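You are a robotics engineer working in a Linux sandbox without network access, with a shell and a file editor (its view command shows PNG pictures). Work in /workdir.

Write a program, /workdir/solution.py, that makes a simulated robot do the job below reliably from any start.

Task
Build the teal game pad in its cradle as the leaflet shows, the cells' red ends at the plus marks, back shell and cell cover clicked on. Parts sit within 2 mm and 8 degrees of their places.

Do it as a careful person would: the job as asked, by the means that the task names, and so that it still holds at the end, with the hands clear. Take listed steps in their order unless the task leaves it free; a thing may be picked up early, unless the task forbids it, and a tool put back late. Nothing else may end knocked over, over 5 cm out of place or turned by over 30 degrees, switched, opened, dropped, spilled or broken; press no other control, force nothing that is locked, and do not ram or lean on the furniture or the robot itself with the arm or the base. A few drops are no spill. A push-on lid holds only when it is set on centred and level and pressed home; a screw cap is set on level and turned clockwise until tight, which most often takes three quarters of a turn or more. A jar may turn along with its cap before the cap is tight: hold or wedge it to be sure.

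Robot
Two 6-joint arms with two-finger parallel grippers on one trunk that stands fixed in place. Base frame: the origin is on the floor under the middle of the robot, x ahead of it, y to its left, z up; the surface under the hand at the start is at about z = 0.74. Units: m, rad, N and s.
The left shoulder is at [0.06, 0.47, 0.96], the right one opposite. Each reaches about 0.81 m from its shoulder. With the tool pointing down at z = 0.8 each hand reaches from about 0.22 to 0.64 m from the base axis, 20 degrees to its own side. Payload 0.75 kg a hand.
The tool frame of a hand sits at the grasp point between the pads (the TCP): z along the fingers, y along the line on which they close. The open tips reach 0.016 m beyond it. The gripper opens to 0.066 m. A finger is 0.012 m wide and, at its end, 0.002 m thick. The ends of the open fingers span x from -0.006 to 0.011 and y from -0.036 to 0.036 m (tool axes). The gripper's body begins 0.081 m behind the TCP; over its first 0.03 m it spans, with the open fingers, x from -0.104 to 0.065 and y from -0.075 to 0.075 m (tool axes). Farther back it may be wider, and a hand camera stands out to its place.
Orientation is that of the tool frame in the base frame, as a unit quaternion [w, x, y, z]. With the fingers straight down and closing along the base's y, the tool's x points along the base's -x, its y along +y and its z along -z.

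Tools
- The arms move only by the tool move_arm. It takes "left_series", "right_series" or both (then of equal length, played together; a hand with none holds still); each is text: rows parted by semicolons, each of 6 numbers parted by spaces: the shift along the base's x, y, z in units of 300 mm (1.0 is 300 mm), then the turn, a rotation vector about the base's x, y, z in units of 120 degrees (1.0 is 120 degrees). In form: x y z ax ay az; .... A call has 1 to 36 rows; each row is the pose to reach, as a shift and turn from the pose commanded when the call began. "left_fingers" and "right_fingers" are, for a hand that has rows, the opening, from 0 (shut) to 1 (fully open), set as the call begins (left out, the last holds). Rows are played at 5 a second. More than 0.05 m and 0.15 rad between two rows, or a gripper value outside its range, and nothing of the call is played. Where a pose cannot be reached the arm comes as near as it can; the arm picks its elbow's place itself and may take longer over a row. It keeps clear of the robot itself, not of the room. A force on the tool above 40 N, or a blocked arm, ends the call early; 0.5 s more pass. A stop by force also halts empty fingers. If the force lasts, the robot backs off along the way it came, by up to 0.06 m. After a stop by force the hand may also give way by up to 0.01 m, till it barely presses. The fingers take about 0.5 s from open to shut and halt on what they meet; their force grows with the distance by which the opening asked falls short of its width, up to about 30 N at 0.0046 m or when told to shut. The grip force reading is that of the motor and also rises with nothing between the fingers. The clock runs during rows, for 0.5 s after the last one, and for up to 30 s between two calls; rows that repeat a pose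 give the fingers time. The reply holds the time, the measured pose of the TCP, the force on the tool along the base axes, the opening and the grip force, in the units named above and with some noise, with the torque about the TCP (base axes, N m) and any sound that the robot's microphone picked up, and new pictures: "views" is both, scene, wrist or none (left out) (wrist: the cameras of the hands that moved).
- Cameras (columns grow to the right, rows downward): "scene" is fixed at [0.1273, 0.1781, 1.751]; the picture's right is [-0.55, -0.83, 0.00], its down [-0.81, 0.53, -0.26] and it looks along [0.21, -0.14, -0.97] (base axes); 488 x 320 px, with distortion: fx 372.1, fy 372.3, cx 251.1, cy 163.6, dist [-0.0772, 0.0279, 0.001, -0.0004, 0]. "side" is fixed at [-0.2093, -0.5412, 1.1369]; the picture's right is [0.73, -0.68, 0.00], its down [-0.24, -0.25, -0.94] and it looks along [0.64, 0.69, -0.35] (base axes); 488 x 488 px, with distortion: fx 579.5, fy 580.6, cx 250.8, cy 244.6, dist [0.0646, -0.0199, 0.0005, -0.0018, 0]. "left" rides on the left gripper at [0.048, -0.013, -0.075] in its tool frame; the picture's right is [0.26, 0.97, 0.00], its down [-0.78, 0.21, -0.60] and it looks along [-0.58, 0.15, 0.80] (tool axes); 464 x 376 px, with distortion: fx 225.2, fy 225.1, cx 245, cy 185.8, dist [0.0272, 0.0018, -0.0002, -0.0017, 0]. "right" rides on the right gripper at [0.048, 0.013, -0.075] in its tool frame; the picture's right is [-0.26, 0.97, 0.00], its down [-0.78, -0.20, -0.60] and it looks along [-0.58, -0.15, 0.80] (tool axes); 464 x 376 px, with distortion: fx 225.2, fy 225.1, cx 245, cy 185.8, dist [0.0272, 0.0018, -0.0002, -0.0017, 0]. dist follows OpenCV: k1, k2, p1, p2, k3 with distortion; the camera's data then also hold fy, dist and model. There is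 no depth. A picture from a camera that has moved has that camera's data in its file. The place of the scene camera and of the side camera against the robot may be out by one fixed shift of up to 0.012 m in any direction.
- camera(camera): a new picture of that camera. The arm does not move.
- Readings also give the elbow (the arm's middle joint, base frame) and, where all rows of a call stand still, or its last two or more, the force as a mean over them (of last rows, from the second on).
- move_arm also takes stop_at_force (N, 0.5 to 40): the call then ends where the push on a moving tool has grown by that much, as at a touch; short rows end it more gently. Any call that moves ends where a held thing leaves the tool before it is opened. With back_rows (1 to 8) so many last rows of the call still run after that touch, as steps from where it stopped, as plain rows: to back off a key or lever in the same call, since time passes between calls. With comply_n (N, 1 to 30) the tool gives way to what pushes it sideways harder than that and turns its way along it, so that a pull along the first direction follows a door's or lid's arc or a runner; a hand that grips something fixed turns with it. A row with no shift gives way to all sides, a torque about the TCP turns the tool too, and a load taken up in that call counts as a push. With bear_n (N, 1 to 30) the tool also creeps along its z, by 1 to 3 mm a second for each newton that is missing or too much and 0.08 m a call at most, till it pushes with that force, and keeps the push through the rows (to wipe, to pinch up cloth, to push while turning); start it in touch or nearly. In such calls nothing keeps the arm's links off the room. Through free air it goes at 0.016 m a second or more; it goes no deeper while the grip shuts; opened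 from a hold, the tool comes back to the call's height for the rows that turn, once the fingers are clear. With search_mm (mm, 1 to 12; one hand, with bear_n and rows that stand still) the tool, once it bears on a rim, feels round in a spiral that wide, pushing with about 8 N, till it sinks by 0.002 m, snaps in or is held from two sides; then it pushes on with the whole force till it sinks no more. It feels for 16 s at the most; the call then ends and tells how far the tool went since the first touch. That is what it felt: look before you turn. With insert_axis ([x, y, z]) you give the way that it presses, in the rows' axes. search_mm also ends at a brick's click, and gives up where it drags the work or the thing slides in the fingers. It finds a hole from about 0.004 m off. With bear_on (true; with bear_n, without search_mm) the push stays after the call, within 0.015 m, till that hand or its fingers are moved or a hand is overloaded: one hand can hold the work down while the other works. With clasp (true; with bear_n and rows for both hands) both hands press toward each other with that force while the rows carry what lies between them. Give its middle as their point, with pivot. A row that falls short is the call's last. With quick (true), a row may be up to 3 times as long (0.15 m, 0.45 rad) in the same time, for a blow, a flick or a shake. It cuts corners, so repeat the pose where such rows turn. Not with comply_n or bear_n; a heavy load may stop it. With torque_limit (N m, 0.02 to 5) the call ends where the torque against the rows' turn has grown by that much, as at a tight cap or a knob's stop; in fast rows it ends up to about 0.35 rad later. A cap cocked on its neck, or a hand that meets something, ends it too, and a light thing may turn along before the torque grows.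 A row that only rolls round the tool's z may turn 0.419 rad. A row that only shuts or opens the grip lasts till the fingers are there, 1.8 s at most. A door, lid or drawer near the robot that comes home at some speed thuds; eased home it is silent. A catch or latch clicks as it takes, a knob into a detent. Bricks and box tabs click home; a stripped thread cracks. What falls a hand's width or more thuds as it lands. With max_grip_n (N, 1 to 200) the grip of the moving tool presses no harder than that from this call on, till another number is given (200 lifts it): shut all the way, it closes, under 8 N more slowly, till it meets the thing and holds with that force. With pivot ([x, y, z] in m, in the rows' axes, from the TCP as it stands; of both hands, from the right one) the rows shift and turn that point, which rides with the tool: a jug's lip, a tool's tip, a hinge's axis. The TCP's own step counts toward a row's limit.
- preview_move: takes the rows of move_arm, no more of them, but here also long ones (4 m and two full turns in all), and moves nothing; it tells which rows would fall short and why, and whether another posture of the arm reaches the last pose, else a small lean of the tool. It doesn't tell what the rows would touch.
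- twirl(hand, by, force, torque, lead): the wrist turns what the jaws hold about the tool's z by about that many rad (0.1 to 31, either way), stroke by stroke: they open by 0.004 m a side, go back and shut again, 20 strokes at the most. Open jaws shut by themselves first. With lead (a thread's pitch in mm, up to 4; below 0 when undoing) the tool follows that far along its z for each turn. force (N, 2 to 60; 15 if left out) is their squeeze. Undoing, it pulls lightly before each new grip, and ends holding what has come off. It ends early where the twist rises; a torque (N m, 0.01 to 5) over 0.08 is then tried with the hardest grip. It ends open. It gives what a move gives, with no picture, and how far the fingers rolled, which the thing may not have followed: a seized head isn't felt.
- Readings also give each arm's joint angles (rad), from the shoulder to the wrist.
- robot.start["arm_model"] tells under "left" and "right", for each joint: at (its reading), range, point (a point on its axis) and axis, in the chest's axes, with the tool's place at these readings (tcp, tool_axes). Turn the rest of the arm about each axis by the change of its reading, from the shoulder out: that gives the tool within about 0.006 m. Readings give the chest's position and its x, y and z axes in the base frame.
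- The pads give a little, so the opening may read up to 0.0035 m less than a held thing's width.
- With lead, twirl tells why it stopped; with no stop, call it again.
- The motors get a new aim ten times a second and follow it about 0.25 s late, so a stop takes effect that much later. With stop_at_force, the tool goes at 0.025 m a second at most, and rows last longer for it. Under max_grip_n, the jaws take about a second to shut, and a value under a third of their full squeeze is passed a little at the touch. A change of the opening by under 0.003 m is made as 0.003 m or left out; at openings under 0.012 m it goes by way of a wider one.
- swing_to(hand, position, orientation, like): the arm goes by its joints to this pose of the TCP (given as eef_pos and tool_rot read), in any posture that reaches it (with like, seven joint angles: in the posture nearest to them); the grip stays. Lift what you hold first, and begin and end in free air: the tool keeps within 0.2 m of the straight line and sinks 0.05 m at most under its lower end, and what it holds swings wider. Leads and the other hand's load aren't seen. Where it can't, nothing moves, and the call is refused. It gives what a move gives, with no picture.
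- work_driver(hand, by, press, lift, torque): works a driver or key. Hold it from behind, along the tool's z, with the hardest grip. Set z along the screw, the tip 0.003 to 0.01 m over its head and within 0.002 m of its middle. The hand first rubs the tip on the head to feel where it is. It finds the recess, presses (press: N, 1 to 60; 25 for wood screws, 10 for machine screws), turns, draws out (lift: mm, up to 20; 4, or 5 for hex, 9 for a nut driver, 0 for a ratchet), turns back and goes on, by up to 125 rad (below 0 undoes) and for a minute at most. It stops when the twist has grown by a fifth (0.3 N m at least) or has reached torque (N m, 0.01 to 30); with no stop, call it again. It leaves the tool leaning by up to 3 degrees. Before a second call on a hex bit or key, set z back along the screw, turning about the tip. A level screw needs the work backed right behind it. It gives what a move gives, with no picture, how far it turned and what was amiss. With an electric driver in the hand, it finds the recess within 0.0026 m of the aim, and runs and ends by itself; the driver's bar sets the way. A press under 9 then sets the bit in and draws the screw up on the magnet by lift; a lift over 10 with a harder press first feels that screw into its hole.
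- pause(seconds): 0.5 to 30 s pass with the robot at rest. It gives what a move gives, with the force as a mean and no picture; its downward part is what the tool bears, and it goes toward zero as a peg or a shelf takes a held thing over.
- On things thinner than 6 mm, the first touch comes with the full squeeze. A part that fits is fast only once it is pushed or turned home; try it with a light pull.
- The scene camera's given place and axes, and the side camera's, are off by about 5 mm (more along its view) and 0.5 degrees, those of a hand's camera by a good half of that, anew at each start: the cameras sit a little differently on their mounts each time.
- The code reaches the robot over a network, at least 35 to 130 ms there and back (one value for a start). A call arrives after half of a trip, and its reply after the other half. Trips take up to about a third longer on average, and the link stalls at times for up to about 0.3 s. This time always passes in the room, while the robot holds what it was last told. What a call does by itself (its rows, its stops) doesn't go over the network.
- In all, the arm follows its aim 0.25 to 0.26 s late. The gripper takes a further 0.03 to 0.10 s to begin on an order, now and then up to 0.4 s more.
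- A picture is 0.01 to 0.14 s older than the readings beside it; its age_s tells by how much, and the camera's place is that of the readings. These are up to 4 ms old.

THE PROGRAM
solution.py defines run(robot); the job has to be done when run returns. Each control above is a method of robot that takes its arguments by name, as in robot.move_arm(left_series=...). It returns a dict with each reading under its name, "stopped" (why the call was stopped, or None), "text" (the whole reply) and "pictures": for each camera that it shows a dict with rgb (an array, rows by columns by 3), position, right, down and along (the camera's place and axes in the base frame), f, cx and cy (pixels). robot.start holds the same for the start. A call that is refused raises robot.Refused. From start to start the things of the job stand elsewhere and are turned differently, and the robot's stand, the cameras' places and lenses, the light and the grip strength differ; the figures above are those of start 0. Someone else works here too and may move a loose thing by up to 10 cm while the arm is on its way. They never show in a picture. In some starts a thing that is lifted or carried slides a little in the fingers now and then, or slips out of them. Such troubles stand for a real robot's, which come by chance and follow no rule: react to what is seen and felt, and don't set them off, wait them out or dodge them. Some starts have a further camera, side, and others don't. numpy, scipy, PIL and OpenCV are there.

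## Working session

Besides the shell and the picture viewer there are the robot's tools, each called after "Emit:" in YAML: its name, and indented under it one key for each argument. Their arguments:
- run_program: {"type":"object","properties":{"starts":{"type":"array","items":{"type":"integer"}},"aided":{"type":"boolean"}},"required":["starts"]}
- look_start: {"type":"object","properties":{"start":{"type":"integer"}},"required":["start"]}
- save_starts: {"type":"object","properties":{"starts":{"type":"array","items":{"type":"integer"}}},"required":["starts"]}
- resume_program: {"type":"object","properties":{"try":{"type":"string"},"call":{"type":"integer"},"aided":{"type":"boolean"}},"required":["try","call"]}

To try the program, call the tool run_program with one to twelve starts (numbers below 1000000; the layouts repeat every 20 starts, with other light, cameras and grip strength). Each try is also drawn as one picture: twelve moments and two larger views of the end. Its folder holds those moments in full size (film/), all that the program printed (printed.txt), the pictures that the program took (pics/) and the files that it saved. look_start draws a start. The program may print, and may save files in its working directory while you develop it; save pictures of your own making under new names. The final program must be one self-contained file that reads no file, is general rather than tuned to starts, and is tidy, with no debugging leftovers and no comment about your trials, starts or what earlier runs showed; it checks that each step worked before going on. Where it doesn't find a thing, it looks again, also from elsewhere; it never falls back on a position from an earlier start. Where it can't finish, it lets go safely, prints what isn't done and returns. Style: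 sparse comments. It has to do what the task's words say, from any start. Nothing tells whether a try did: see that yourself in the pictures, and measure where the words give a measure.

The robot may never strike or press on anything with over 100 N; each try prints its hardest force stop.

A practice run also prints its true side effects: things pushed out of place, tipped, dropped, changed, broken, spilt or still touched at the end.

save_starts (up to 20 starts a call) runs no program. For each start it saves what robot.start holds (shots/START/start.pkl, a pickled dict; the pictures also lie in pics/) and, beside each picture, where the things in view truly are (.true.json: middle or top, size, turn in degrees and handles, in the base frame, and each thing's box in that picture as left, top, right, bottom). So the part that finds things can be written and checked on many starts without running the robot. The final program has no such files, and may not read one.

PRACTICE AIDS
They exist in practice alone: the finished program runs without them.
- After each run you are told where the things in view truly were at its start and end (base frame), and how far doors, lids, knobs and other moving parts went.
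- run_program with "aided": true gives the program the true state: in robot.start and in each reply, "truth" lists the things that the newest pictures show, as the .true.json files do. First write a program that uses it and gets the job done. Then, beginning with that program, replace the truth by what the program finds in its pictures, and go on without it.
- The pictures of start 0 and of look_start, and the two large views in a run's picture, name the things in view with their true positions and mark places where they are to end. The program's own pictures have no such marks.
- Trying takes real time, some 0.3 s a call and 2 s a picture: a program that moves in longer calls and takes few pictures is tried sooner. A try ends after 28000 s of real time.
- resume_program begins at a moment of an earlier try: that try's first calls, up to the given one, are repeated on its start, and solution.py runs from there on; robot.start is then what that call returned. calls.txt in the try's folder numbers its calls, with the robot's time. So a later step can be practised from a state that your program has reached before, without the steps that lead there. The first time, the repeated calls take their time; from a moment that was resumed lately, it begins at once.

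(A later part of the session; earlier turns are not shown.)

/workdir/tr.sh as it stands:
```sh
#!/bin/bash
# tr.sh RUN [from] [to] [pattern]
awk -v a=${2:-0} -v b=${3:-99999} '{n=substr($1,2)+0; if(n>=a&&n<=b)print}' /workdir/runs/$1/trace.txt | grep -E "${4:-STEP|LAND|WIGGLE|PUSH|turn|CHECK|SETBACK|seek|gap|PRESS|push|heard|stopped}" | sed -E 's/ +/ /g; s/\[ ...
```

Emit:
run_program:
  starts: [43,44,45,302,304,313]

```text
start 43: the program ran to its end; ended at 1276 s after 500 calls; force stops 0; side effects: none; picture: runs/021_start43/film.png
truly, at the start (base frame, m): orange round key middle [0.307, -0.041, 0.747], turned 54.0 degrees; purple round key middle [0.563, -0.391, 0.747], turned -120.0 degrees; white round key middle [0.441, -0.432, 0.747], turned 93.0 degrees; pink round key middle [0.335, -0.422, 0.747], turned 143.0 degrees; cross key middle [0.634, -0.31, 0.749], turned 19.0 degrees; menu key middle [0.368, -0.15, 0.747], turned 139.0 degrees; menu key middle [0.497, -0.224, 0.747], turned 158.0 degrees; shoulder key middle [0.295, -0.31, 0.747], turned -25.0 degrees; rumble motor middle [0.468, -0.293, 0.752], turned -35.0 degrees; shoulder key middle [0.56, -0.22, 0.747], turned -50.0 degrees; rumble motor middle [0.402, -0.314, 0.752], turned -65.0 degrees; square contact pad middle [0.475, 0.206, 0.756], turned -77.0 degrees; square contact pad middle [0.49, 0.142, 0.756], turned -77.0 degrees; narrow contact pad middle [0.502, 0.092, 0.756], turned 13.0 degrees; circuit board middle [0.571, 0.25, 0.757], turned -113.0 degrees; pad cell middle [0.358, 0.039, 0.747], turned 22.0 degrees
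truly, at the end (base frame, m): orange round key middle [0.489, -0.011, 0.756], turned 113.0 degrees; purple round key middle [0.475, -0.026, 0.756], turned -126.0 degrees; white round key middle [0.46, -0.011, 0.756], turned -98.0 degrees; pink round key middle [0.475, 0.003, 0.756], turned 87.0 degrees; cross key middle [0.474, -0.097, 0.758], turned 90.0 degrees; menu key middle [0.464, -0.042, 0.757], turned 90.0 degrees; menu key middle [0.464, -0.066, 0.757], turned -90.0 degrees; shoulder key middle [0.506, -0.008, 0.764], turned -90.0 degrees; rumble motor middle [0.475, 0.02, 0.768], turned -94.0 degrees; shoulder key middle [0.506, -0.1, 0.764], turned -90.0 degrees; rumble motor middle [0.474, -0.129, 0.767], turned -109.0 degrees; square contact pad middle [0.474, -0.097, 0.766], turned -177.0 degrees; square contact pad middle [0.474, -0.011, 0.766], turned 179.0 degrees; narrow contact pad middle [0.464, -0.054, 0.766], turned -90.0 degrees; circuit board middle [0.474, -0.054, 0.774], turned -90.0 degrees; pad cell middle [0.462, -0.054, 0.779], turned -89.0 degrees
motor: the motor slid in the fingers
board: the grip on the board failed
The game pad is built.
real 1804 cpu 98 sim 1274.8

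start 44: the program ran to its end; ended at 1998 s after 738 calls; force stops 0; side effects: none; picture: runs/021_start44/film.png
truly, at the start (base frame, m): orange round key middle [0.564, -0.164, 0.747], turned -51.0 degrees; purple round key middle [0.559, -0.271, 0.747], turned 171.0 degrees; white round key middle [0.629, -0.143, 0.747], turned 128.0 degrees; pink round key middle [0.321, 0.006, 0.747], turned 43.0 degrees; cross key middle [0.465, -0.325, 0.749], turned 62.0 degrees; menu key middle [0.422, -0.245, 0.747], turned -81.0 degrees; menu key middle [0.343, -0.051, 0.747], turned 160.0 degrees; shoulder key middle [0.556, -0.32, 0.747], turned -122.0 degrees; rumble motor middle [0.304, 0.116, 0.752], turned 63.0 degrees; shoulder key middle [0.333, -0.381, 0.747], turned -12.0 degrees; rumble motor middle [0.409, -0.194, 0.752], turned -79.0 degrees; square contact pad middle [0.52, 0.253, 0.756], turned -85.0 degrees; square contact pad middle [0.526, 0.188, 0.756], turned -85.0 degrees; narrow contact pad middle [0.53, 0.136, 0.756], turned 5.0 degrees; circuit board middle [0.639, 0.218, 0.754], turned 43.0 degrees; pad cell middle [0.369, 0.14, 0.747], turned -103.0 degrees
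truly, at the end (base frame, m): orange round key middle [0.49, 0.038, 0.758], turned -57.0 degrees; purple round key middle [0.475, 0.024, 0.757], turned 108.0 degrees; white round key middle [0.46, 0.038, 0.758], turned -129.0 degrees; pink round key middle [0.474, 0.053, 0.753], turned -56.0 degrees; cross key middle [0.475, -0.047, 0.759], turned -90.0 degrees; menu key middle [0.465, 0.008, 0.758], turned 90.0 degrees; menu key middle [0.465, -0.016, 0.758], turned -90.0 degrees; shoulder key middle [0.506, 0.042, 0.766], turned -90.0 degrees; rumble motor middle [0.475, 0.07, 0.769], turned -147.0 degrees; shoulder key middle [0.506, -0.05, 0.765], turned -90.0 degrees; rumble motor middle [0.474, -0.079, 0.767], turned 85.0 degrees; square contact pad middle [0.475, 0.038, 0.767], turned -91.0 degrees; square contact pad middle [0.475, -0.047, 0.766], turned 91.0 degrees; narrow contact pad middle [0.465, -0.005, 0.767], turned -90.0 degrees; circuit board middle [0.478, -0.002, 0.779], turned -92.0 degrees; pad cell middle [0.466, -0.001, 0.781], turned -91.0 degrees
white key: the white key is not where it was
menu key: the grip on the menu key failed
shoulder key: the shoulder key slid in the fingers
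back shell: the back shell does not sit right
back shell: the back shell cannot be reached
back shell: no back shell is to be seen
back shell: no back shell is to be seen
Not done: back shell, cover
real 2825 cpu 141 sim 1997.1

start 45: the program ran to its end; ended at 1333 s after 472 calls; force stops 0; side effects: none; picture: runs/021_start45/film.png
truly, at the start (base frame, m): orange round key middle [0.307, -0.152, 0.747], turned -14.0 degrees; purple round key middle [0.486, -0.255, 0.747], turned -166.0 degrees; white round key middle [0.664, -0.296, 0.747], turned 3.0 degrees; pink round key middle [0.324, -0.111, 0.747], turned -174.0 degrees; cross key middle [0.434, -0.17, 0.749], turned 52.0 degrees; menu key middle [0.554, -0.228, 0.747], turned 119.0 degrees; menu key middle [0.595, -0.317, 0.747], turned 95.0 degrees; shoulder key middle [0.38, -0.32, 0.747], turned 44.0 degrees; rumble motor middle [0.514, -0.173, 0.752], turned 10.0 degrees; shoulder key middle [0.428, -0.259, 0.747], turned -74.0 degrees; rumble motor middle [0.36, -0.083, 0.752], turned -32.0 degrees; square contact pad middle [0.468, 0.272, 0.756], turned -88.0 degrees; square contact pad middle [0.47, 0.206, 0.756], turned -88.0 degrees; narrow contact pad middle [0.472, 0.154, 0.756], turned 2.0 degrees; circuit board middle [0.371, 0.26, 0.757], turned -49.0 degrees; pad cell middle [0.342, 0.107, 0.747], turned 60.0 degrees
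truly, at the end (base frame, m): orange round key middle [0.49, 0.038, 0.756], turned 102.0 degrees; purple round key middle [0.475, 0.024, 0.756], turned 145.0 degrees; white round key middle [0.461, 0.038, 0.756], turned 105.0 degrees; pink round key middle [0.476, 0.052, 0.756], turned 146.0 degrees; cross key middle [0.476, -0.048, 0.758], turned -90.0 degrees; menu key middle [0.466, -0.017, 0.757], turned -90.0 degrees; menu key middle [0.465, 0.007, 0.757], turned 90.0 degrees; shoulder key middle [0.321, 0.159, 0.748], turned 117.0 degrees; rumble motor middle [0.475, -0.08, 0.767], turned -80.0 degrees; shoulder key middle [0.507, 0.041, 0.764], turned -90.0 degrees; rumble motor middle [0.476, 0.069, 0.767], turned -32.0 degrees; square contact pad middle [0.468, 0.272, 0.756], turned -88.0 degrees; square contact pad middle [0.47, 0.206, 0.756], turned -88.0 degrees; narrow contact pad middle [0.472, 0.154, 0.756], turned 2.0 degrees; circuit board middle [0.371, 0.26, 0.757], turned -49.0 degrees; pad cell middle [0.342, 0.107, 0.747], turned 60.0 degrees
shoulder key: the shoulder key does not sit right
shoulder key: the shoulder key does not go in
shoulder key: the shoulder key slid in the fingers
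shoulder key: the shoulder key slid in the fingers
Not done: shoulder key, shoulder key, square pad, square pad, narrow pad, board, cell, cell, back shell, cover
real 1724 cpu 89 sim 1331.6

start 302: the program ran to its end; ended at 753 s after 283 calls; force stops 0; side effects: none; picture: runs/021_start302/film.png
truly, at the start (base frame, m): orange round key middle [0.552, -0.323, 0.747], turned -136.0 degrees; purple round key middle [0.533, -0.073, 0.747], turned -88.0 degrees; white round key middle [0.326, -0.286, 0.747], turned -97.0 degrees; pink round key middle [0.293, 0.132, 0.747], turned -153.0 degrees; cross key middle [0.532, -0.216, 0.749], turned -148.0 degrees; menu key middle [0.299, -0.043, 0.747], turned -102.0 degrees; menu key middle [0.52, -0.29, 0.747], turned -23.0 degrees; shoulder key middle [0.449, -0.093, 0.747], turned 24.0 degrees; rumble motor middle [0.399, -0.16, 0.752], turned -1.0 degrees; shoulder key middle [0.372, 0.147, 0.747], turned -150.0 degrees; rumble motor middle [0.319, -0.084, 0.752], turned 21.0 degrees; square contact pad middle [0.468, 0.304, 0.756], turned -96.0 degrees; square contact pad middle [0.461, 0.238, 0.756], turned -96.0 degrees; narrow contact pad middle [0.456, 0.186, 0.756], turned -6.0 degrees; circuit board middle [0.595, 0.268, 0.751], turned -164.0 degrees; pad cell middle [0.382, 0.19, 0.747], turned -10.0 degrees
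truly, at the end (base frame, m): orange round key middle [0.552, -0.323, 0.747], turned -136.0 degrees; purple round key middle [0.533, -0.073, 0.747], turned -88.0 degrees; white round key middle [0.326, -0.286, 0.747], turned -97.0 degrees; pink round key middle [0.293, 0.132, 0.747], turned -153.0 degrees; cross key middle [0.532, -0.216, 0.749], turned -148.0 degrees; menu key middle [0.299, -0.043, 0.747], turned -102.0 degrees; menu key middle [0.52, -0.29, 0.747], turned -23.0 degrees; shoulder key middle [0.506, 0.0, 0.764], turned -90.0 degrees; rumble motor middle [0.475, -0.029, 0.773], turned -46.0 degrees; shoulder key middle [0.506, 0.092, 0.764], turned -90.0 degrees; rumble motor middle [0.475, 0.12, 0.767], turned 21.0 degrees; square contact pad middle [0.468, 0.304, 0.756], turned -96.0 degrees; square contact pad middle [0.461, 0.238, 0.756], turned -96.0 degrees; narrow contact pad middle [0.456, 0.186, 0.756], turned -6.0 degrees; circuit board middle [0.472, 0.047, 0.776], turned -91.0 degrees; pad cell middle [0.476, 0.047, 0.781], turned -92.0 degrees
The game pad is built.
real 815 cpu 75 sim 752.0

start 304: the program ran to its end; ended at 828 s after 311 calls; force stops 0; side effects: none; picture: runs/021_start304/film.png
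truly, at the start (base frame, m): orange round key middle [0.564, -0.164, 0.747], turned -51.0 degrees; purple round key middle [0.559, -0.271, 0.747], turned 171.0 degrees; white round key middle [0.629, -0.143, 0.747], turned 128.0 degrees; pink round key middle [0.321, 0.006, 0.747], turned 43.0 degrees; cross key middle [0.466, -0.325, 0.749], turned 62.0 degrees; menu key middle [0.422, -0.244, 0.747], turned -81.0 degrees; menu key middle [0.343, -0.05, 0.747], turned 160.0 degrees; shoulder key middle [0.556, -0.32, 0.747], turned -122.0 degrees; rumble motor middle [0.304, 0.116, 0.752], turned 63.0 degrees; shoulder key middle [0.333, -0.38, 0.747], turned -12.0 degrees; rumble motor middle [0.409, -0.193, 0.752], turned -79.0 degrees; square contact pad middle [0.52, 0.254, 0.756], turned -85.0 degrees; square contact pad middle [0.526, 0.188, 0.756], turned -85.0 degrees; narrow contact pad middle [0.53, 0.136, 0.756], turned 5.0 degrees; circuit board middle [0.639, 0.219, 0.754], turned 43.0 degrees; pad cell middle [0.369, 0.14, 0.747], turned -103.0 degrees
truly, at the end (base frame, m): orange round key middle [0.564, -0.164, 0.747], turned -51.0 degrees; purple round key middle [0.559, -0.271, 0.747], turned 171.0 degrees; white round key middle [0.629, -0.143, 0.747], turned 128.0 degrees; pink round key middle [0.321, 0.006, 0.747], turned 43.0 degrees; cross key middle [0.466, -0.325, 0.749], turned 62.0 degrees; menu key middle [0.422, -0.244, 0.747], turned -81.0 degrees; menu key middle [0.343, -0.05, 0.747], turned 160.0 degrees; shoulder key middle [0.507, 0.041, 0.764], turned -90.0 degrees; rumble motor middle [0.475, 0.069, 0.767], turned -149.0 degrees; shoulder key middle [0.507, -0.051, 0.764], turned -90.0 degrees; rumble motor middle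 [0.475, -0.08, 0.767], turned 84.0 degrees; square contact pad middle [0.52, 0.254, 0.756], turned -85.0 degrees; square contact pad middle [0.526, 0.188, 0.756], turned -85.0 degrees; narrow contact pad middle [0.53, 0.136, 0.756], turned 5.0 degrees; circuit board middle [0.475, -0.005, 0.774], turned -89.0 degrees; pad cell middle [0.463, -0.005, 0.778], turned -90.0 degrees
The game pad is built.
real 833 cpu 85 sim 826.1

start 313: the program ran to its end; ended at 852 s after 267 calls; force stops 0; side effects: none; picture: runs/021_start313/film.png
truly, at the start (base frame, m): orange round key middle [0.404, -0.118, 0.747], turned 122.0 degrees; purple round key middle [0.611, -0.078, 0.747], turned 178.0 degrees; white round key middle [0.349, -0.151, 0.747], turned -23.0 degrees; pink round key middle [0.616, -0.155, 0.747], turned -41.0 degrees; cross key middle [0.617, -0.285, 0.749], turned 21.0 degrees; menu key middle [0.492, -0.275, 0.747], turned -116.0 degrees; menu key middle [0.482, -0.159, 0.747], turned -131.0 degrees; shoulder key middle [0.452, -0.292, 0.747], turned 94.0 degrees; rumble motor middle [0.362, 0.012, 0.752], turned 117.0 degrees; shoulder key middle [0.402, -0.057, 0.747], turned 122.0 degrees; rumble motor middle [0.358, -0.219, 0.752], turned -117.0 degrees; square contact pad middle [0.458, 0.327, 0.756], turned -87.0 degrees; square contact pad middle [0.461, 0.261, 0.756], turned -87.0 degrees; narrow contact pad middle [0.464, 0.21, 0.756], turned 3.0 degrees; circuit board middle [0.432, -0.021, 0.755], turned -107.0 degrees; pad cell middle [0.374, 0.115, 0.747], turned -64.0 degrees
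truly, at the end (base frame, m): orange round key middle [0.404, -0.118, 0.747], turned 122.0 degrees; purple round key middle [0.611, -0.078, 0.747], turned 178.0 degrees; white round key middle [0.349, -0.151, 0.747], turned -23.0 degrees; pink round key middle [0.616, -0.155, 0.747], turned -41.0 degrees; cross key middle [0.617, -0.285, 0.749], turned 21.0 degrees; menu key middle [0.492, -0.275, 0.747], turned -116.0 degrees; menu key middle [0.482, -0.159, 0.747], turned -131.0 degrees; shoulder key middle [0.606, 0.087, 0.746], turned -98.0 degrees; rumble motor middle [0.525, 0.12, 0.767], turned -139.0 degrees; shoulder key middle [0.402, -0.057, 0.747], turned 122.0 degrees; rumble motor middle [0.525, -0.029, 0.767], turned 137.0 degrees; square contact pad middle [0.458, 0.327, 0.756], turned -87.0 degrees; square contact pad middle [0.461, 0.261, 0.756], turned -87.0 degrees; narrow contact pad middle [0.464, 0.21, 0.756], turned 3.0 degrees; circuit board middle [0.432, -0.021, 0.755], turned -107.0 degrees; pad cell middle [0.374, 0.115, 0.747], turned -64.0 degrees
shoulder key: the shoulder key cannot be reached
shoulder key: the shoulder key cannot be reached
Not done: shoulder key, board, cell, cell, back shell, cover
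real 800 cpu 153 sim 850.9
```

View /workdir/runs/021_start43/film.png

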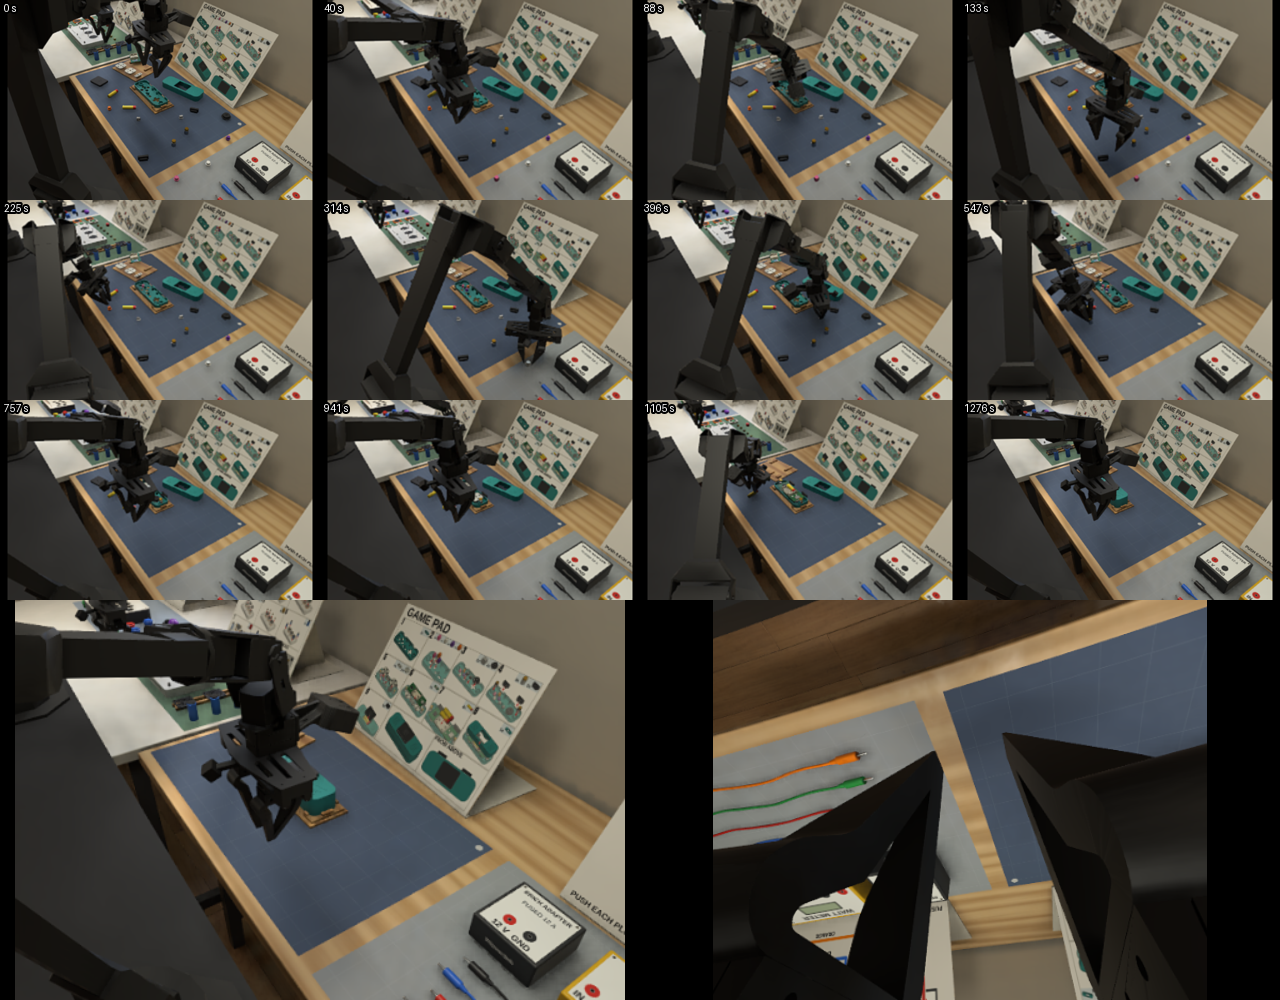

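```bash
cd /workdir && W=130 ./tr.sh 021_start43 150 9999 | grep -v "gap" | cut -c1-125
```

```text
[150] CHECK menu key 0.6 49 [0.08 -0.02 -0.14 1.65 0.04 0.4]
[153] turn -2.45 1.32
[153] STEP cross key right 2.62 seat lean 11.84 11.98 [642. -301.56 749.22] width 25.6 True
[164] LAND cross key [0.23 0.28 5.35 0.22 0.13 -0.19] [1.34 0.14 1.]
[165] LAND cross key [-0.51 0.01 1.27 0.21 0.01 -0.24] [-0.82 -0.61 1.6]
[166] LAND cross key [0.13 -0.02 -0.12 0.23 -0.09 -0.11] [-8.62 1.04 1.2]
[169] CHECK cross key 0.61 186 [-0.19 0.55 -0.58 3.12 1.15 -0.]
[169] STEP motor right 2.58 seat lean 23.67 24.05 [474.72 -287.06 752.08] width 13.6 True
[184] LAND motor [-0.23 0.1 4.65 -0.3 0.02 -0.01] [0.5 0.03 4.4]
[186] push 7 0.0 [-0.3 0.25 -2.3] [-5.91 1.42 11.3]
[187] push 11 -0.57 [-0.3 0.26 -2.3] [-4.22 1.28 14.3]
[188] push 15 -0.64 [-0.69 0.21 -3.53] [1.11 0.54 17.6]
[189] push 19 -0.64 [-0.86 0.21 -5.4] [-3.15 1.4 18.]
[190] PUSH motor [-0.58 0.24 -0.83 -0.12 0.33 0.46] [-9.04 0.48 2.4]
[193] CHECK motor 0.88 47 [0.28 -0.35 -1.08 0.38 1.76 0.]
[193] STEP motor right 0.18 seat lean 5.85 5.99 [408.95 -308.52 751.71] width 13.6 True
[200] SETBACK the motor slid in the fingers
[207] STEP motor right 0.18 seat lean 6.0 5.99 [335.76 -156.08 751.95] width 13.6 True
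[222] LAND motor [0.53 1.43 5.66 -0.01 0.05 -0.2] [-7.98 1.02 2.7]
[223] WIGGLE motor [0.34 0.16 3.17 -0.01 0.1 0.01] [7.9 -0.95 0.3]
[225] push 7 0.0 [-0.2 -0.07 -2.12] [1.29 -0.16 9.6]
[226] push 11 0.0 [-0.51 0.25 -3.81] [-0.57 0.73 15.8]
[227] push 15 0.0 [-0.23 0.27 -3.27] [-2.38 -0.37 17.8]
[228] push 19 0.0 [-0.5 0.25 -3.81] [3.84 -0.84 19.5]
[229] PUSH motor [-0.15 0.57 -0.7 -0.23 -0.06 0.08] [-3.75 0.64 5.1]
[232] CHECK motor 0.81 36 [-0. -0.05 -0.04 0.28 0.19 0.]
[232] STEP shoulder key right 12.13 seat lean 30.41 30.05 [301.27 -305.3 747.14] width 6.9 True
[243] LAND shoulder key [2.17 0.59 10.77 1.05 -0.29 -0.42] [7.34 -0.99 8.9]
[244] WIGGLE shoulder key [-0.04 -0.4 6.92 -0.2 -0.06 0.33] [11.4 -2.63 -1.9]
[245] LAND shoulder key [-0.08 0.43 2.08 -0.53 -0.23 -0.15] [1.63 0.04 -1.2]
[246] LAND shoulder key [0.43 0.14 2.02 0.69 -0.23 -0.23] [-0.78 -0.2 4.3]
[247] WIGGLE shoulder key [0.2 0.03 1.94 0.51 -0.34 0.36] [11.34 -2.28 -1.7]
[248] WIGGLE shoulder key [0.32 0.14 1.79 0.27 -0.3 -0.07] [7.47 -1.42 0.3]
[251] CHECK shoulder key 0.6 88 [-0.41 0.37 0.85 -1.24 -1.79 2.93]
[251] STEP shoulder key right 5.39 seat lean 12.65 12.16 [567.33 -212.62 746.58] width 31.7 True
[262] LAND shoulder key [0.49 -1.15 9. -0.04 -0.18 0.22] [2.66 0.38 0.6]
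[263] LAND shoulder key [1.27 -0.73 5.65 0.29 -0.17 0.37] [1.31 -1.09 2.1]
[264] LAND shoulder key [0.73 -1.36 1.11 0.09 -0.51 0.] [4.47 0.05 2.2]
[267] CHECK shoulder key 0.59 217 [0.21 0.68 0.58 -1.67 0.88 0.46]
[267] STEP square pad left 7.27 seat lean 24.22 23.93 [492.44 148.24 755.38] width 42 True
[284] LAND square pad [0.23 0.03 2.01 -0.13 -0.17 -0.17] [1.83 0.12 1.3]
[285] LAND square pad [0.13 0.33 0.39 0. -0.29 -0.14] [-2.1 0.64 3.5]
[288] CHECK square pad 0.97 320 [0.29 -0.27 0.36 -0.1 0.48 -0.6]
[288] STEP square pad left 7.17 relay lean 0.62 0.0 [476.12 212.78 756.09] width 42 True
[303] STEP square pad right 2.88 seat lean 0.0 0.05 [384.47 -9.06 741.95] width 42 True
[320] LAND square pad [1.09 0.27 0.59 0.08 -0.25 0.05] [-10.39 -0.34 3.4]
[323] CHECK square pad 0.9 327 [-0.48 0.21 0.65 0.5 -0.04 0.09]
[323] STEP narrow pad left 4.71 seat lean 30.13 29.91 [504.25 97.86 756.27] width 15.1 True
[336] LAND narrow pad [2.08 0.56 5.83 -0.04 -0.38 0.21] [-8.79 -0.96 1.7]
[337] WIGGLE narrow pad [3.21 -0.9 9.41 -0.57 -0.41 -0.2] [-3.87 -0.38 1.8]
[338] WIGGLE narrow pad [2.53 0.1 9.2 -0.07 -0.24 -0.09] [-9.77 -1.07 1.8]
[343] LAND narrow pad [-0.52 -0.06 0.38 0.3 0.08 -0.09] [-8.55 -1.14 2.3]
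[346] CHECK narrow pad 0.97 185 [-0.26 -0.05 0.26 -0.43 -0.16 0.04]
[346] STEP board left 13.76 seat lean 33.02 24.11 [571.48 257.37 757.77] width 37.6 True
[367] SETBACK the grip on the board failed
[370] seek board 60 0.75@[570. 259. 757.] up0.98
[370] STEP board left 13.82 seat lean 32.57 24.11 [569.66 258.61 757.15] width 37.6 True
[393] LAND board [0.31 -0.26 4.63 -0.09 -0.04 0.1] [1.25 0.27 0.7]
[394] LAND board [0.34 -0.9 0.98 -0.22 0.12 0.08] [-5.21 -1.19 1.8]
[397] CHECK board 0.57 332 [0.32 0.01 0.1 0.37 -1.01 -0.52]
[397] STEP cell right 1.84 seat lean 12.22 12.04 [376.48 -69.4 745.84] width 14.15 True
[409] LAND cell [-0.08 0.39 6.05 -0.19 -0.11 -0.47] [0.92 -0.21 3.3]
[410] LAND cell [0. 0.31 5.38 0.21 0.14 -0.47] [-9.05 0.15 5.7]
[413] CHECK cell 0.78 155 [-0.07 -0.1 4.2 0. 0.11 0.46]
[417] PRESS cell right 10.76 1.02
[418] {'heard': 'snap'}
[418] push 7 0.0 [-1.77 2.48 -5.16] [0.92 -0.77 9.1]
[420] STEP cell right 13.14 seat lean 10.52 30.04 [360.77 44.35 745.18] width 14.15 True
[436] LAND cell [-1.04 1.04 5. -0.53 0.23 0.42] [0.98 -0.3 1.6]
[437] LAND cell [1.31 0.25 3.87 -0.51 -0.37 -0.2] [1.92 0.89 5.6]
[440] CHECK cell 0.69 153 [-0.38 0.15 3.8 0. -2.18 -0.9]
[444] PRESS cell right 10.76 1.02
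[445] push 7 0.0 [-0.22 -0.39 -3.42] [-6.09 -0.32 8.6]
[446] {'heard': 'snap'}
[446] push 11 -0.63 [-1.06 0.78 -6.02] [-2.54 0.18 9.4]
[448] STEP back shell right 8.37 seat lean 25.36 24.09 [607.98 -84.61 754.72] width 59.2 True
[461] LAND back shell [0.28 0.37 2.03 0.16 -0.21 0.25] [-0.92 -0.21 5.7]
[464] CHECK back shell 0.85 326 [-0.18 0.51 2.05 0.19 -0.05 0.03]
[468] PRESS back shell right 12.0 1.02
[469] push 7 0.0 [0.86 -1.35 -1.19] [3.19 0.91 11.]
[470] push 11 0.0 [0.68 -1.33 -1.76] [5.87 1.04 15.4]
[471] push 15 0.56 [0.82 -0.97 -1.26] [-4.31 0.79 16.5]
[472] push 19 0.47 [0.37 -0.84 -1.35] [-4.6 -0.76 18.4]
[473] {'heard': 'snap'}
[473] push 23 0.29 [0.53 -1.94 -2.15] [2.76 -0.5 22.1]
[475] STEP cover left 7.85 seat lean 29.37 29.95 [347.68 160.39 743.38] width 49 True
[487] LAND cover [-0.07 -0.48 1.63 0.11 -0.08 0.01] [-1.66 -1.1 5.4]
[490] CHECK cover 0.86 150 [-0.2 0.12 2.56 2.3 -1.2 1.15]
[495] PRESS cover right 12.0 1.02
[496] {'heard': 'snap'}
[496] push 7 0.0 [-0.45 0.38 -1.59] [-2.48 -1.2 12.6]
```

```bash
cd /workdir && W=120 ./tr.sh 021_start44 0 9999 | grep -E "pink|white|motor|board|back|SETB|push|seek" | head -90
```

```text
[48] STEP pink key left 4.28 seat lean 6.03 6.0 [321.8 3.32 747.82] width 10.9 True
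[61] LAND pink key [-0.01 0.23 4.45 -0.04 0.01 0.06] [2.41 -0.69 -0.6]
[62] LAND pink key [-0.65 -0. -0.69 0.11 0.04 0.02] [-3.04 0.47 3.8]
[65] CHECK pink key 0.83 92 [-0.12 -0.18 0.52 0.86 0.28 0.]
[126] STEP white key right 8.95 relay lean 23.97 24.0 [628.09 -151.18 746.53] width 10.9 True
[128] SETBACK the white key is not where it was
[131] seek white key 60 0.77@[592. -112. 748.] up1.00
[131] STEP white key right 9.49 seat lean 24.06 23.94 [591.72 -112.17 747.63] width 10.9 True
[156] LAND white key [-0.58 0.11 3.18 -0.01 0.31 -0.03] [3.25 0.42 1.5]
[157] LAND white key [0.12 -0.54 1.41 0.29 -0.05 -0.25] [2.98 0.59 6.3]
[158] WIGGLE white key [-0.27 0.47 1.3 -2.06 8.1 0.01] [13.23 0.6 -1.]
[159] WIGGLE white key [1.08 -0.57 2.69 0.24 -0.35 -0.21] [-11.96 -3.3 5.7]
[164] LAND white key [1.22 -0.25 4.82 0.23 -0.29 0.04] [-6.26 -1.3 1.6]
[165] LAND white key [1.17 -0.15 2.76 0.34 -0.19 0.18] [1.42 -0.02 6.8]
[166] WIGGLE white key [1.47 -0.11 2.65 0.03 -0.46 0.01] [6.73 1.03 -2.5]
[167] WIGGLE white key [1.59 -0.09 2.17 0.28 -0.22 0.03] [-9.57 -2.28 3.4]
[170] CHECK white key 0.65 43 [0.22 -0.4 -0.31 0.3 -0.73 -0.]
[180] SETBACK the grip on the menu key failed
[200] seek menu key 60 0.36@[344. -52. 746.] up1.00
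[206] seek menu key 170 0.56@[344. -52. 747.] up1.00 0.25@[459. 31. 766.] up1.00
[241] STEP motor left 0.53 seat lean 5.85 5.9 [306.41 113.55 750.8] width 13.6 True
[253] LAND motor [-0.9 0.3 2.96 0.08 0.03 0.06] [5.73 0.41 3.7]
[255] push 7 0.0 [0.32 -0.16 -2.21] [-4.67 -0.08 8.6]
[256] push 11 -0.2 [0.13 0.02 -2.83] [1.42 0.55 12.3]
[257] push 15 -0.2 [-0.13 -1.15 -4.27] [-5.81 -1.05 16.4]
[258] push 19 -0.74 [-0.04 -0.74 -4.56] [1.48 -0.66 19.2]
[259] PUSH motor [-0.13 -0.02 -1.78 -0.25 0.14 0.49] [-9.39 1.06 1.2]
[262] CHECK motor 0.74 37 [0.06 0.07 -0.48 -0.57 0.23 -0.]
[262] STEP motor right 0.29 seat lean 5.91 5.93 [405.67 -198.29 750.7] width 13.6 True
[282] LAND motor [-0.99 0.28 4.77 0.02 0.53 0.06] [-0.34 -0.37 2.]
[284] push 7 0.0 [0.24 -0.52 -3.66] [-1.62 -0.13 10.4]
[285] push 11 0.0 [-0.43 -0.15 -4.84] [5.93 0.35 10.9]
[286] push 15 0.58 [-0.36 -0.51 -5.89] [-3.11 -0.11 15.3]
[287] push 19 0.58 [-0.9 -0.49 -7.84] [0.95 -0.74 18.]
[288] PUSH motor [-0.94 0.66 -3.14 -0.09 -0.22 0.17] [-2.48 0.12 3.7]
[291] CHECK motor 0.71 49 [0.02 -0.12 -0.62 0.83 0.92 0.]
[371] SETBACK the shoulder key slid in the fingers
[484] STEP board left 9.3 relay lean 26.33 24.0 [643.68 211.09 753.93] width 56.2 True
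[497] STEP board right 2.82 seat lean 18.0 17.96 [349.43 -128.18 746.42] width 56.2 True
[514] LAND board [1.42 -0.61 5.85 0.13 -0.6 -0.11] [-3.42 -0.4 0.8]
[515] WIGGLE board [0.69 -2.66 5.15 0.5 -0.12 0.03] [11.52 1. -2.7]
[516] WIGGLE board [-0.53 -0.18 3.64 0.04 -0.04 -0.23] [-11.95 -1.27 1.1]
[517] LAND board [0.82 -0.63 3.5 0.44 -1.29 -0.08] [-3.31 -1.12 3.]
[518] WIGGLE board [2.04 -0.12 5.04 -0.25 -2.06 -0.19] [7.59 0.41 -3.5]
[519] WIGGLE board [0.2 -0.5 3.85 0.53 -0.45 0.07] [-11.69 -1.7 1.8]
[524] LAND board [-1.16 -0.27 1.08 -0. 0.28 -0.09] [-10.25 -1.21 1.2]
[527] CHECK board 0.73 375 [-1.59 0.04 2.39 7.63 0.49 -0.82]
[528] CHECK board 0.78 383 [-1.64 -0.1 1.84 7.77 0.7 -1.17]
[529] CHECK board 0.46 390 [0.45 -0.12 1.16 4.35 0.48 -0.79]
[563] push 7 0.0 [-0.75 1.82 -2.86] [-3.13 -0.29 10.1]
[564] push 11 0.0 [-0.12 0.19 -2.67] [-8.19 -1.28 13.]
[565] push 15 -1.26 [-0. 1.81 -2.89] [4.67 0.08 20.]
[566] push 19 -1.06 [-1.88 3.8 -6.34] [-3.77 1.15 18.7]
[598] push 7 0.0 [-0.58 0.24 -3.55] [0.5 -0.96 9.3]
[599] push 11 0.0 [-0.86 -0.1 -5.97] [-0.02 -0.64 11.]
[601] STEP back shell left 10.16 relay lean 30.24 30.0 [578.29 -0.47 755.2] width 59.2 True
[625] STEP back shell right 2.34 seat lean 24.0 23.99 [351.15 -129.03 752.] width 60.0 True
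[638] LAND back shell [0.1 -1.07 2.17 -0.32 -0.19 0.11] [-1.63 -0.13 3.1]
[641] CHECK back shell 0.81 432 [1.75 1.36 0.18 5.32 0.76 0.71]
[642] CHECK back shell 0.79 370 [0.93 1.37 0.86 5.15 0.78 0.61]
[643] CHECK back shell 0.7 367 [0.74 1.13 -1.85 2.1 1. 0.08]
[648] PRESS back shell right 24.0 1.99
[649] push 7 0.0 [-1.09 0.32 -2.33] [-7.51 -1.56 8.4]
[650] push 11 -1.05 [-0.91 0.49 -4.22] [5.55 0.59 16.2]
[651] push 15 -0.59 [-1.01 1.43 -4.36] [2.39 -0.39 16.9]
[652] push 19 -0.59 [-1.09 1.14 -4.5] [-3.33 -1.69 19.4]
[653] push 23 -0.59 [-1.05 1.59 -4.11] [-1.73 -2.11 21.1]
[654] push 27 -0.59 [-1.5 2.23 -3.94] [-6.02 -3.05 23.3]
[655] push 31 -1.19 [-1.09 2.36 -3.86] [4.31 -1.62 29.4]
[656] push 35 -1.1 [-1.36 1.51 -4.59] [1.26 -3.31 33.9]
[662] PRESS back shell right 24.0 1.99
[663] push 7 0.0 [-1.94 1.59 -5.64] [-9.74 -0.86 3.8]
[664] push 11 -1.72 [-1.43 1. -6.34] [-1.47 0.29 9.8]
[665] push 15 -1.72 [-1.4 1.57 -6.69] [6.07 1.04 15.8]
[666] push 19 -1.1 [-1.74 2.01 -6.94] [3.47 0.04 16.]
[667] push 23 -1.1 [-1.93 1.92 -7.91] [6.71 1.08 19.9]
[668] push 27 -0.29 [-1.41 1.86 -6.68] [-3.54 -1.45 20.8]
[669] push 31 -0.29 [-1.53 1.75 -6.88] [0.55 -0.31 26.2]
[670] push 35 -0.29 [-1.34 2.43 -6.84] [8.4 1. 32.3]
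[676] PRESS back shell right 20.0 1.68
[677] push 7 0.0 [0.63 -0.13 -1.53] [6.51 1.31 11.9]
[678] push 11 0.75 [0.28 0.21 -1.99] [5.36 1.08 14.5]
[679] push 15 1.16 [0.4 -0.61 -1.46] [5.2 0.67 16.5]
[680] push 19 1.52 [0.05 0.42 -2.63] [-2.6 -1.15 18.1]
[681] push 23 1.52 [0.19 -0.07 -2.53] [-1.95 -0.82 20.9]
[682] push 27 1.52 [-0.53 0.34 -2.82] [1.05 -0.26 24.3]
[683] push 31 1.52 [0.02 0.22 -2.82] [3.75 -0.11 30.1]
[684] push 35 1.52 [0.34 0.87 -2.92] [-3.99 -2. 30.4]
[686] SETBACK the back shell does not sit right
[690] seek back shell 60 0.43@[484. -18. 755.] up0.99
```

```bash
cd /workdir && W=120 ./tr.sh 021_start302 0 9999 | grep -vE "gap|shoulder" | head -70
```

```text
[49] STEP motor left 0.85 seat lean 12.23 12.0 [318.07 -81.01 751.8] width 13.6 True
[65] LAND motor [-0.59 0.31 5.42 0.28 0.22 0.05] [0.06 0.7 6.3]
[66] LAND motor [-0.22 0.28 4.95 0.47 0.15 0.12] [-1.59 -0.29 7.3]
[68] push 7 0.0 [0.15 0.64 -1.54] [-1.69 -0.63 13.5]
[69] push 11 0.0 [-1. 0.71 -3.94] [2.04 -0.25 16.7]
[70] push 15 0.0 [-0.27 0.31 -3.95] [1.46 -0.34 17.2]
[71] push 19 0.0 [-1.05 0.6 -5.11] [3.7 -0.68 17.1]
[72] push 23 0.0 [-1.64 0.52 -6.21] [-1.45 -2. 20.3]
[73] push 27 0.0 [-0.91 0.58 -5.64] [2.82 -1.03 21.7]
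[74] PUSH motor [-0.42 0.36 -1.16 -0.16 -0.13 0.13] [-2.23 -1.08 5.8]
[77] CHECK motor 0.71 43 [-0.02 -0.15 -0.51 0.11 -0.5 0.]
[77] STEP motor right 1.25 seat lean 17.92 17.85 [398.61 -155.96 751.92] width 13.6 True
[89] LAND motor [1.54 0.07 6.61 0.27 -0.07 0.13] [1.4 -0.33 7.6]
[90] WIGGLE motor [1.03 1.08 6.44 0.08 -0.47 -0.16] [8.93 -1.52 -2.9]
[91] WIGGLE motor [1.08 0.49 6.39 -0.19 -0.2 0.24] [-11.58 0.56 3.9]
[96] LAND motor [-0.61 -0. 5.54 -0.16 0.24 0.09] [0.01 0.28 5.]
[97] WIGGLE motor [0.97 0.42 5.65 -0.26 0.26 -0.1] [0.37 0.48 -2.2]
[98] WIGGLE motor [0.21 0.4 4.6 0.54 -0.11 -0.01] [-8.36 -0.27 3.4]
[101] CHECK motor 0.91 46 [-0. -0.02 1.42 0.86 0.37 0.]
[147] STEP board left 0.89 seat lean 10.86 12.13 [593.43 272.28 751.15] width 56.2 True
[164] LAND board [-0.42 0.38 2.6 0.03 1.01 -0.14] [2.48 -0.9 2.3]
[165] LAND board [-0.03 0.09 -0.71 0.19 -0.5 0.01] [6.15 -0.15 2.1]
[168] CHECK board 0.77 361 [-0.63 -0.53 -1.03 0.95 -0.4 -0.31]
[168] STEP cell left 2.02 seat lean 12.64 11.87 [380.21 194.35 745.82] width 14.15 True
[180] LAND cell [1.61 0.26 8.07 -0.08 -0.37 0.04] [-11.38 -1.22 0.4]
[183] CHECK cell 0.87 160 [-1.09 -0.08 3.1 0. -1. -2.54]
[187] PRESS cell left 10.76 1.02
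[188] push 7 0.0 [-0.93 -1.62 -3.17] [-2.12 0.85 10.4]
[189] push 11 0.0 [-0.5 -1.66 -3.09] [1.77 -0.78 16.8]
[190] {'heard': 'snap'}
[190] push 15 0.0 [-0.95 -1.77 -6.11] [6.65 0.01 16.4]
[192] STEP cell left 12.74 seat lean 11.96 16.25 [389.88 7.03 745.14] width 14.15 True
[203] LAND cell [0.62 -0.67 6.83 -0.38 0.14 -0.61] [-6.17 0.77 2.6]
[204] LAND cell [0.87 -0.59 5.8 -0.43 -0.14 -0.71] [0.85 -0.12 4.8]
[207] CHECK cell 0.78 164 [-0.69 0.43 4.39 0. 0.48 -1.32]
[208] CHECK cell 0.72 171 [0.78 -0.31 2.34 -0. -0.09 -0.56]
[212] PRESS cell left 8.0 0.68
[213] push 7 0.0 [0.11 -0.52 -0.88] [6.77 0.72 15.4]
[214] {'heard': 'snap'}
[214] push 11 0.83 [-1.32 -1.22 -2.16] [-6.76 -1.28 12.]
[216] STEP back shell left 9.34 relay lean 24.5 24.0 [592.7 13.03 755.63] width 59.2 True
[228] STEP back shell left 0.83 seat lean 12.0 11.97 [345.16 63.99 752.] width 60.0 True
[241] LAND back shell [-0.63 0.03 1.91 -0.16 -0.24 0.04] [-2.47 -0.23 6.]
[244] CHECK back shell 0.77 369 [0.63 0.65 -0.05 -0.94 0.11 1.32]
[249] PRESS back shell left 8.0 0.68
[250] push 7 0.0 [-1.38 0.54 -5.18] [-5.66 0.09 4.5]
[251] push 11 -0.5 [-1.38 0.54 -5.18] [-0.78 -0.22 9.1]
[252] push 15 -0.5 [-0.79 0.51 -4.55] [2.47 0.09 12.2]
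[253] push 19 -0.5 [-1.38 0.55 -5.19] [-5.03 1.16 13.4]
[254] {'heard': 'snap'}
[254] push 23 -0.81 [-0.74 0.5 -5.12] [4.23 1.17 18.3]
[256] STEP cover left 1.22 seat lean 12.34 12.3 [336.11 277.31 744.73] width 49 True
[267] LAND cover [0.58 -0.26 2.32 -0.3 -0.14 -0.08] [2.26 0.16 6.4]
[270] CHECK cover 0.87 150 [0.02 -0.06 2.78 2.2 0.71 -0.38]
[274] PRESS cover left 12.0 1.02
[275] push 7 0.0 [0.51 0.31 -0.64] [5.86 1.26 15.8]
[276] push 11 0.56 [0.51 0.68 -0.64] [-2.34 0.19 12.9]
[277] push 15 0.56 [0.51 0.68 -0.64] [6.08 0.06 20.3]
[278] push 19 1.18 [0.08 0.31 -0.73] [-5.16 -0.4 17.6]
[279] {'heard': 'snap'}
[279] push 23 0.83 [0.35 0.91 -1.23] [0.98 1.14 22.3]
```

```bash
cd /workdir && W=110 ./tr.sh 021_start44 150 530 'base' | awk '{ if ($3<0.5 || $7>1.2 || $7<-1.2) print }' | head -40; python dev/show.py 021_start44 "[156,157,158,159,160,165,170,253,259,262,282,288]" "s=2.2,half=(100,75),cols=4,gam=.6"
```

```text
[340] base 0.44 376 [1.24 0.04 -0.19 -0.19 -0.05 -1.14]
[392] base 0.74 234 [0.18 -0.58 1.24 0.03 -0.06 -0.02]
[393] base 0.82 238 [-0.11 -0.71 -1.24 -0. -0.03 0.03]
```

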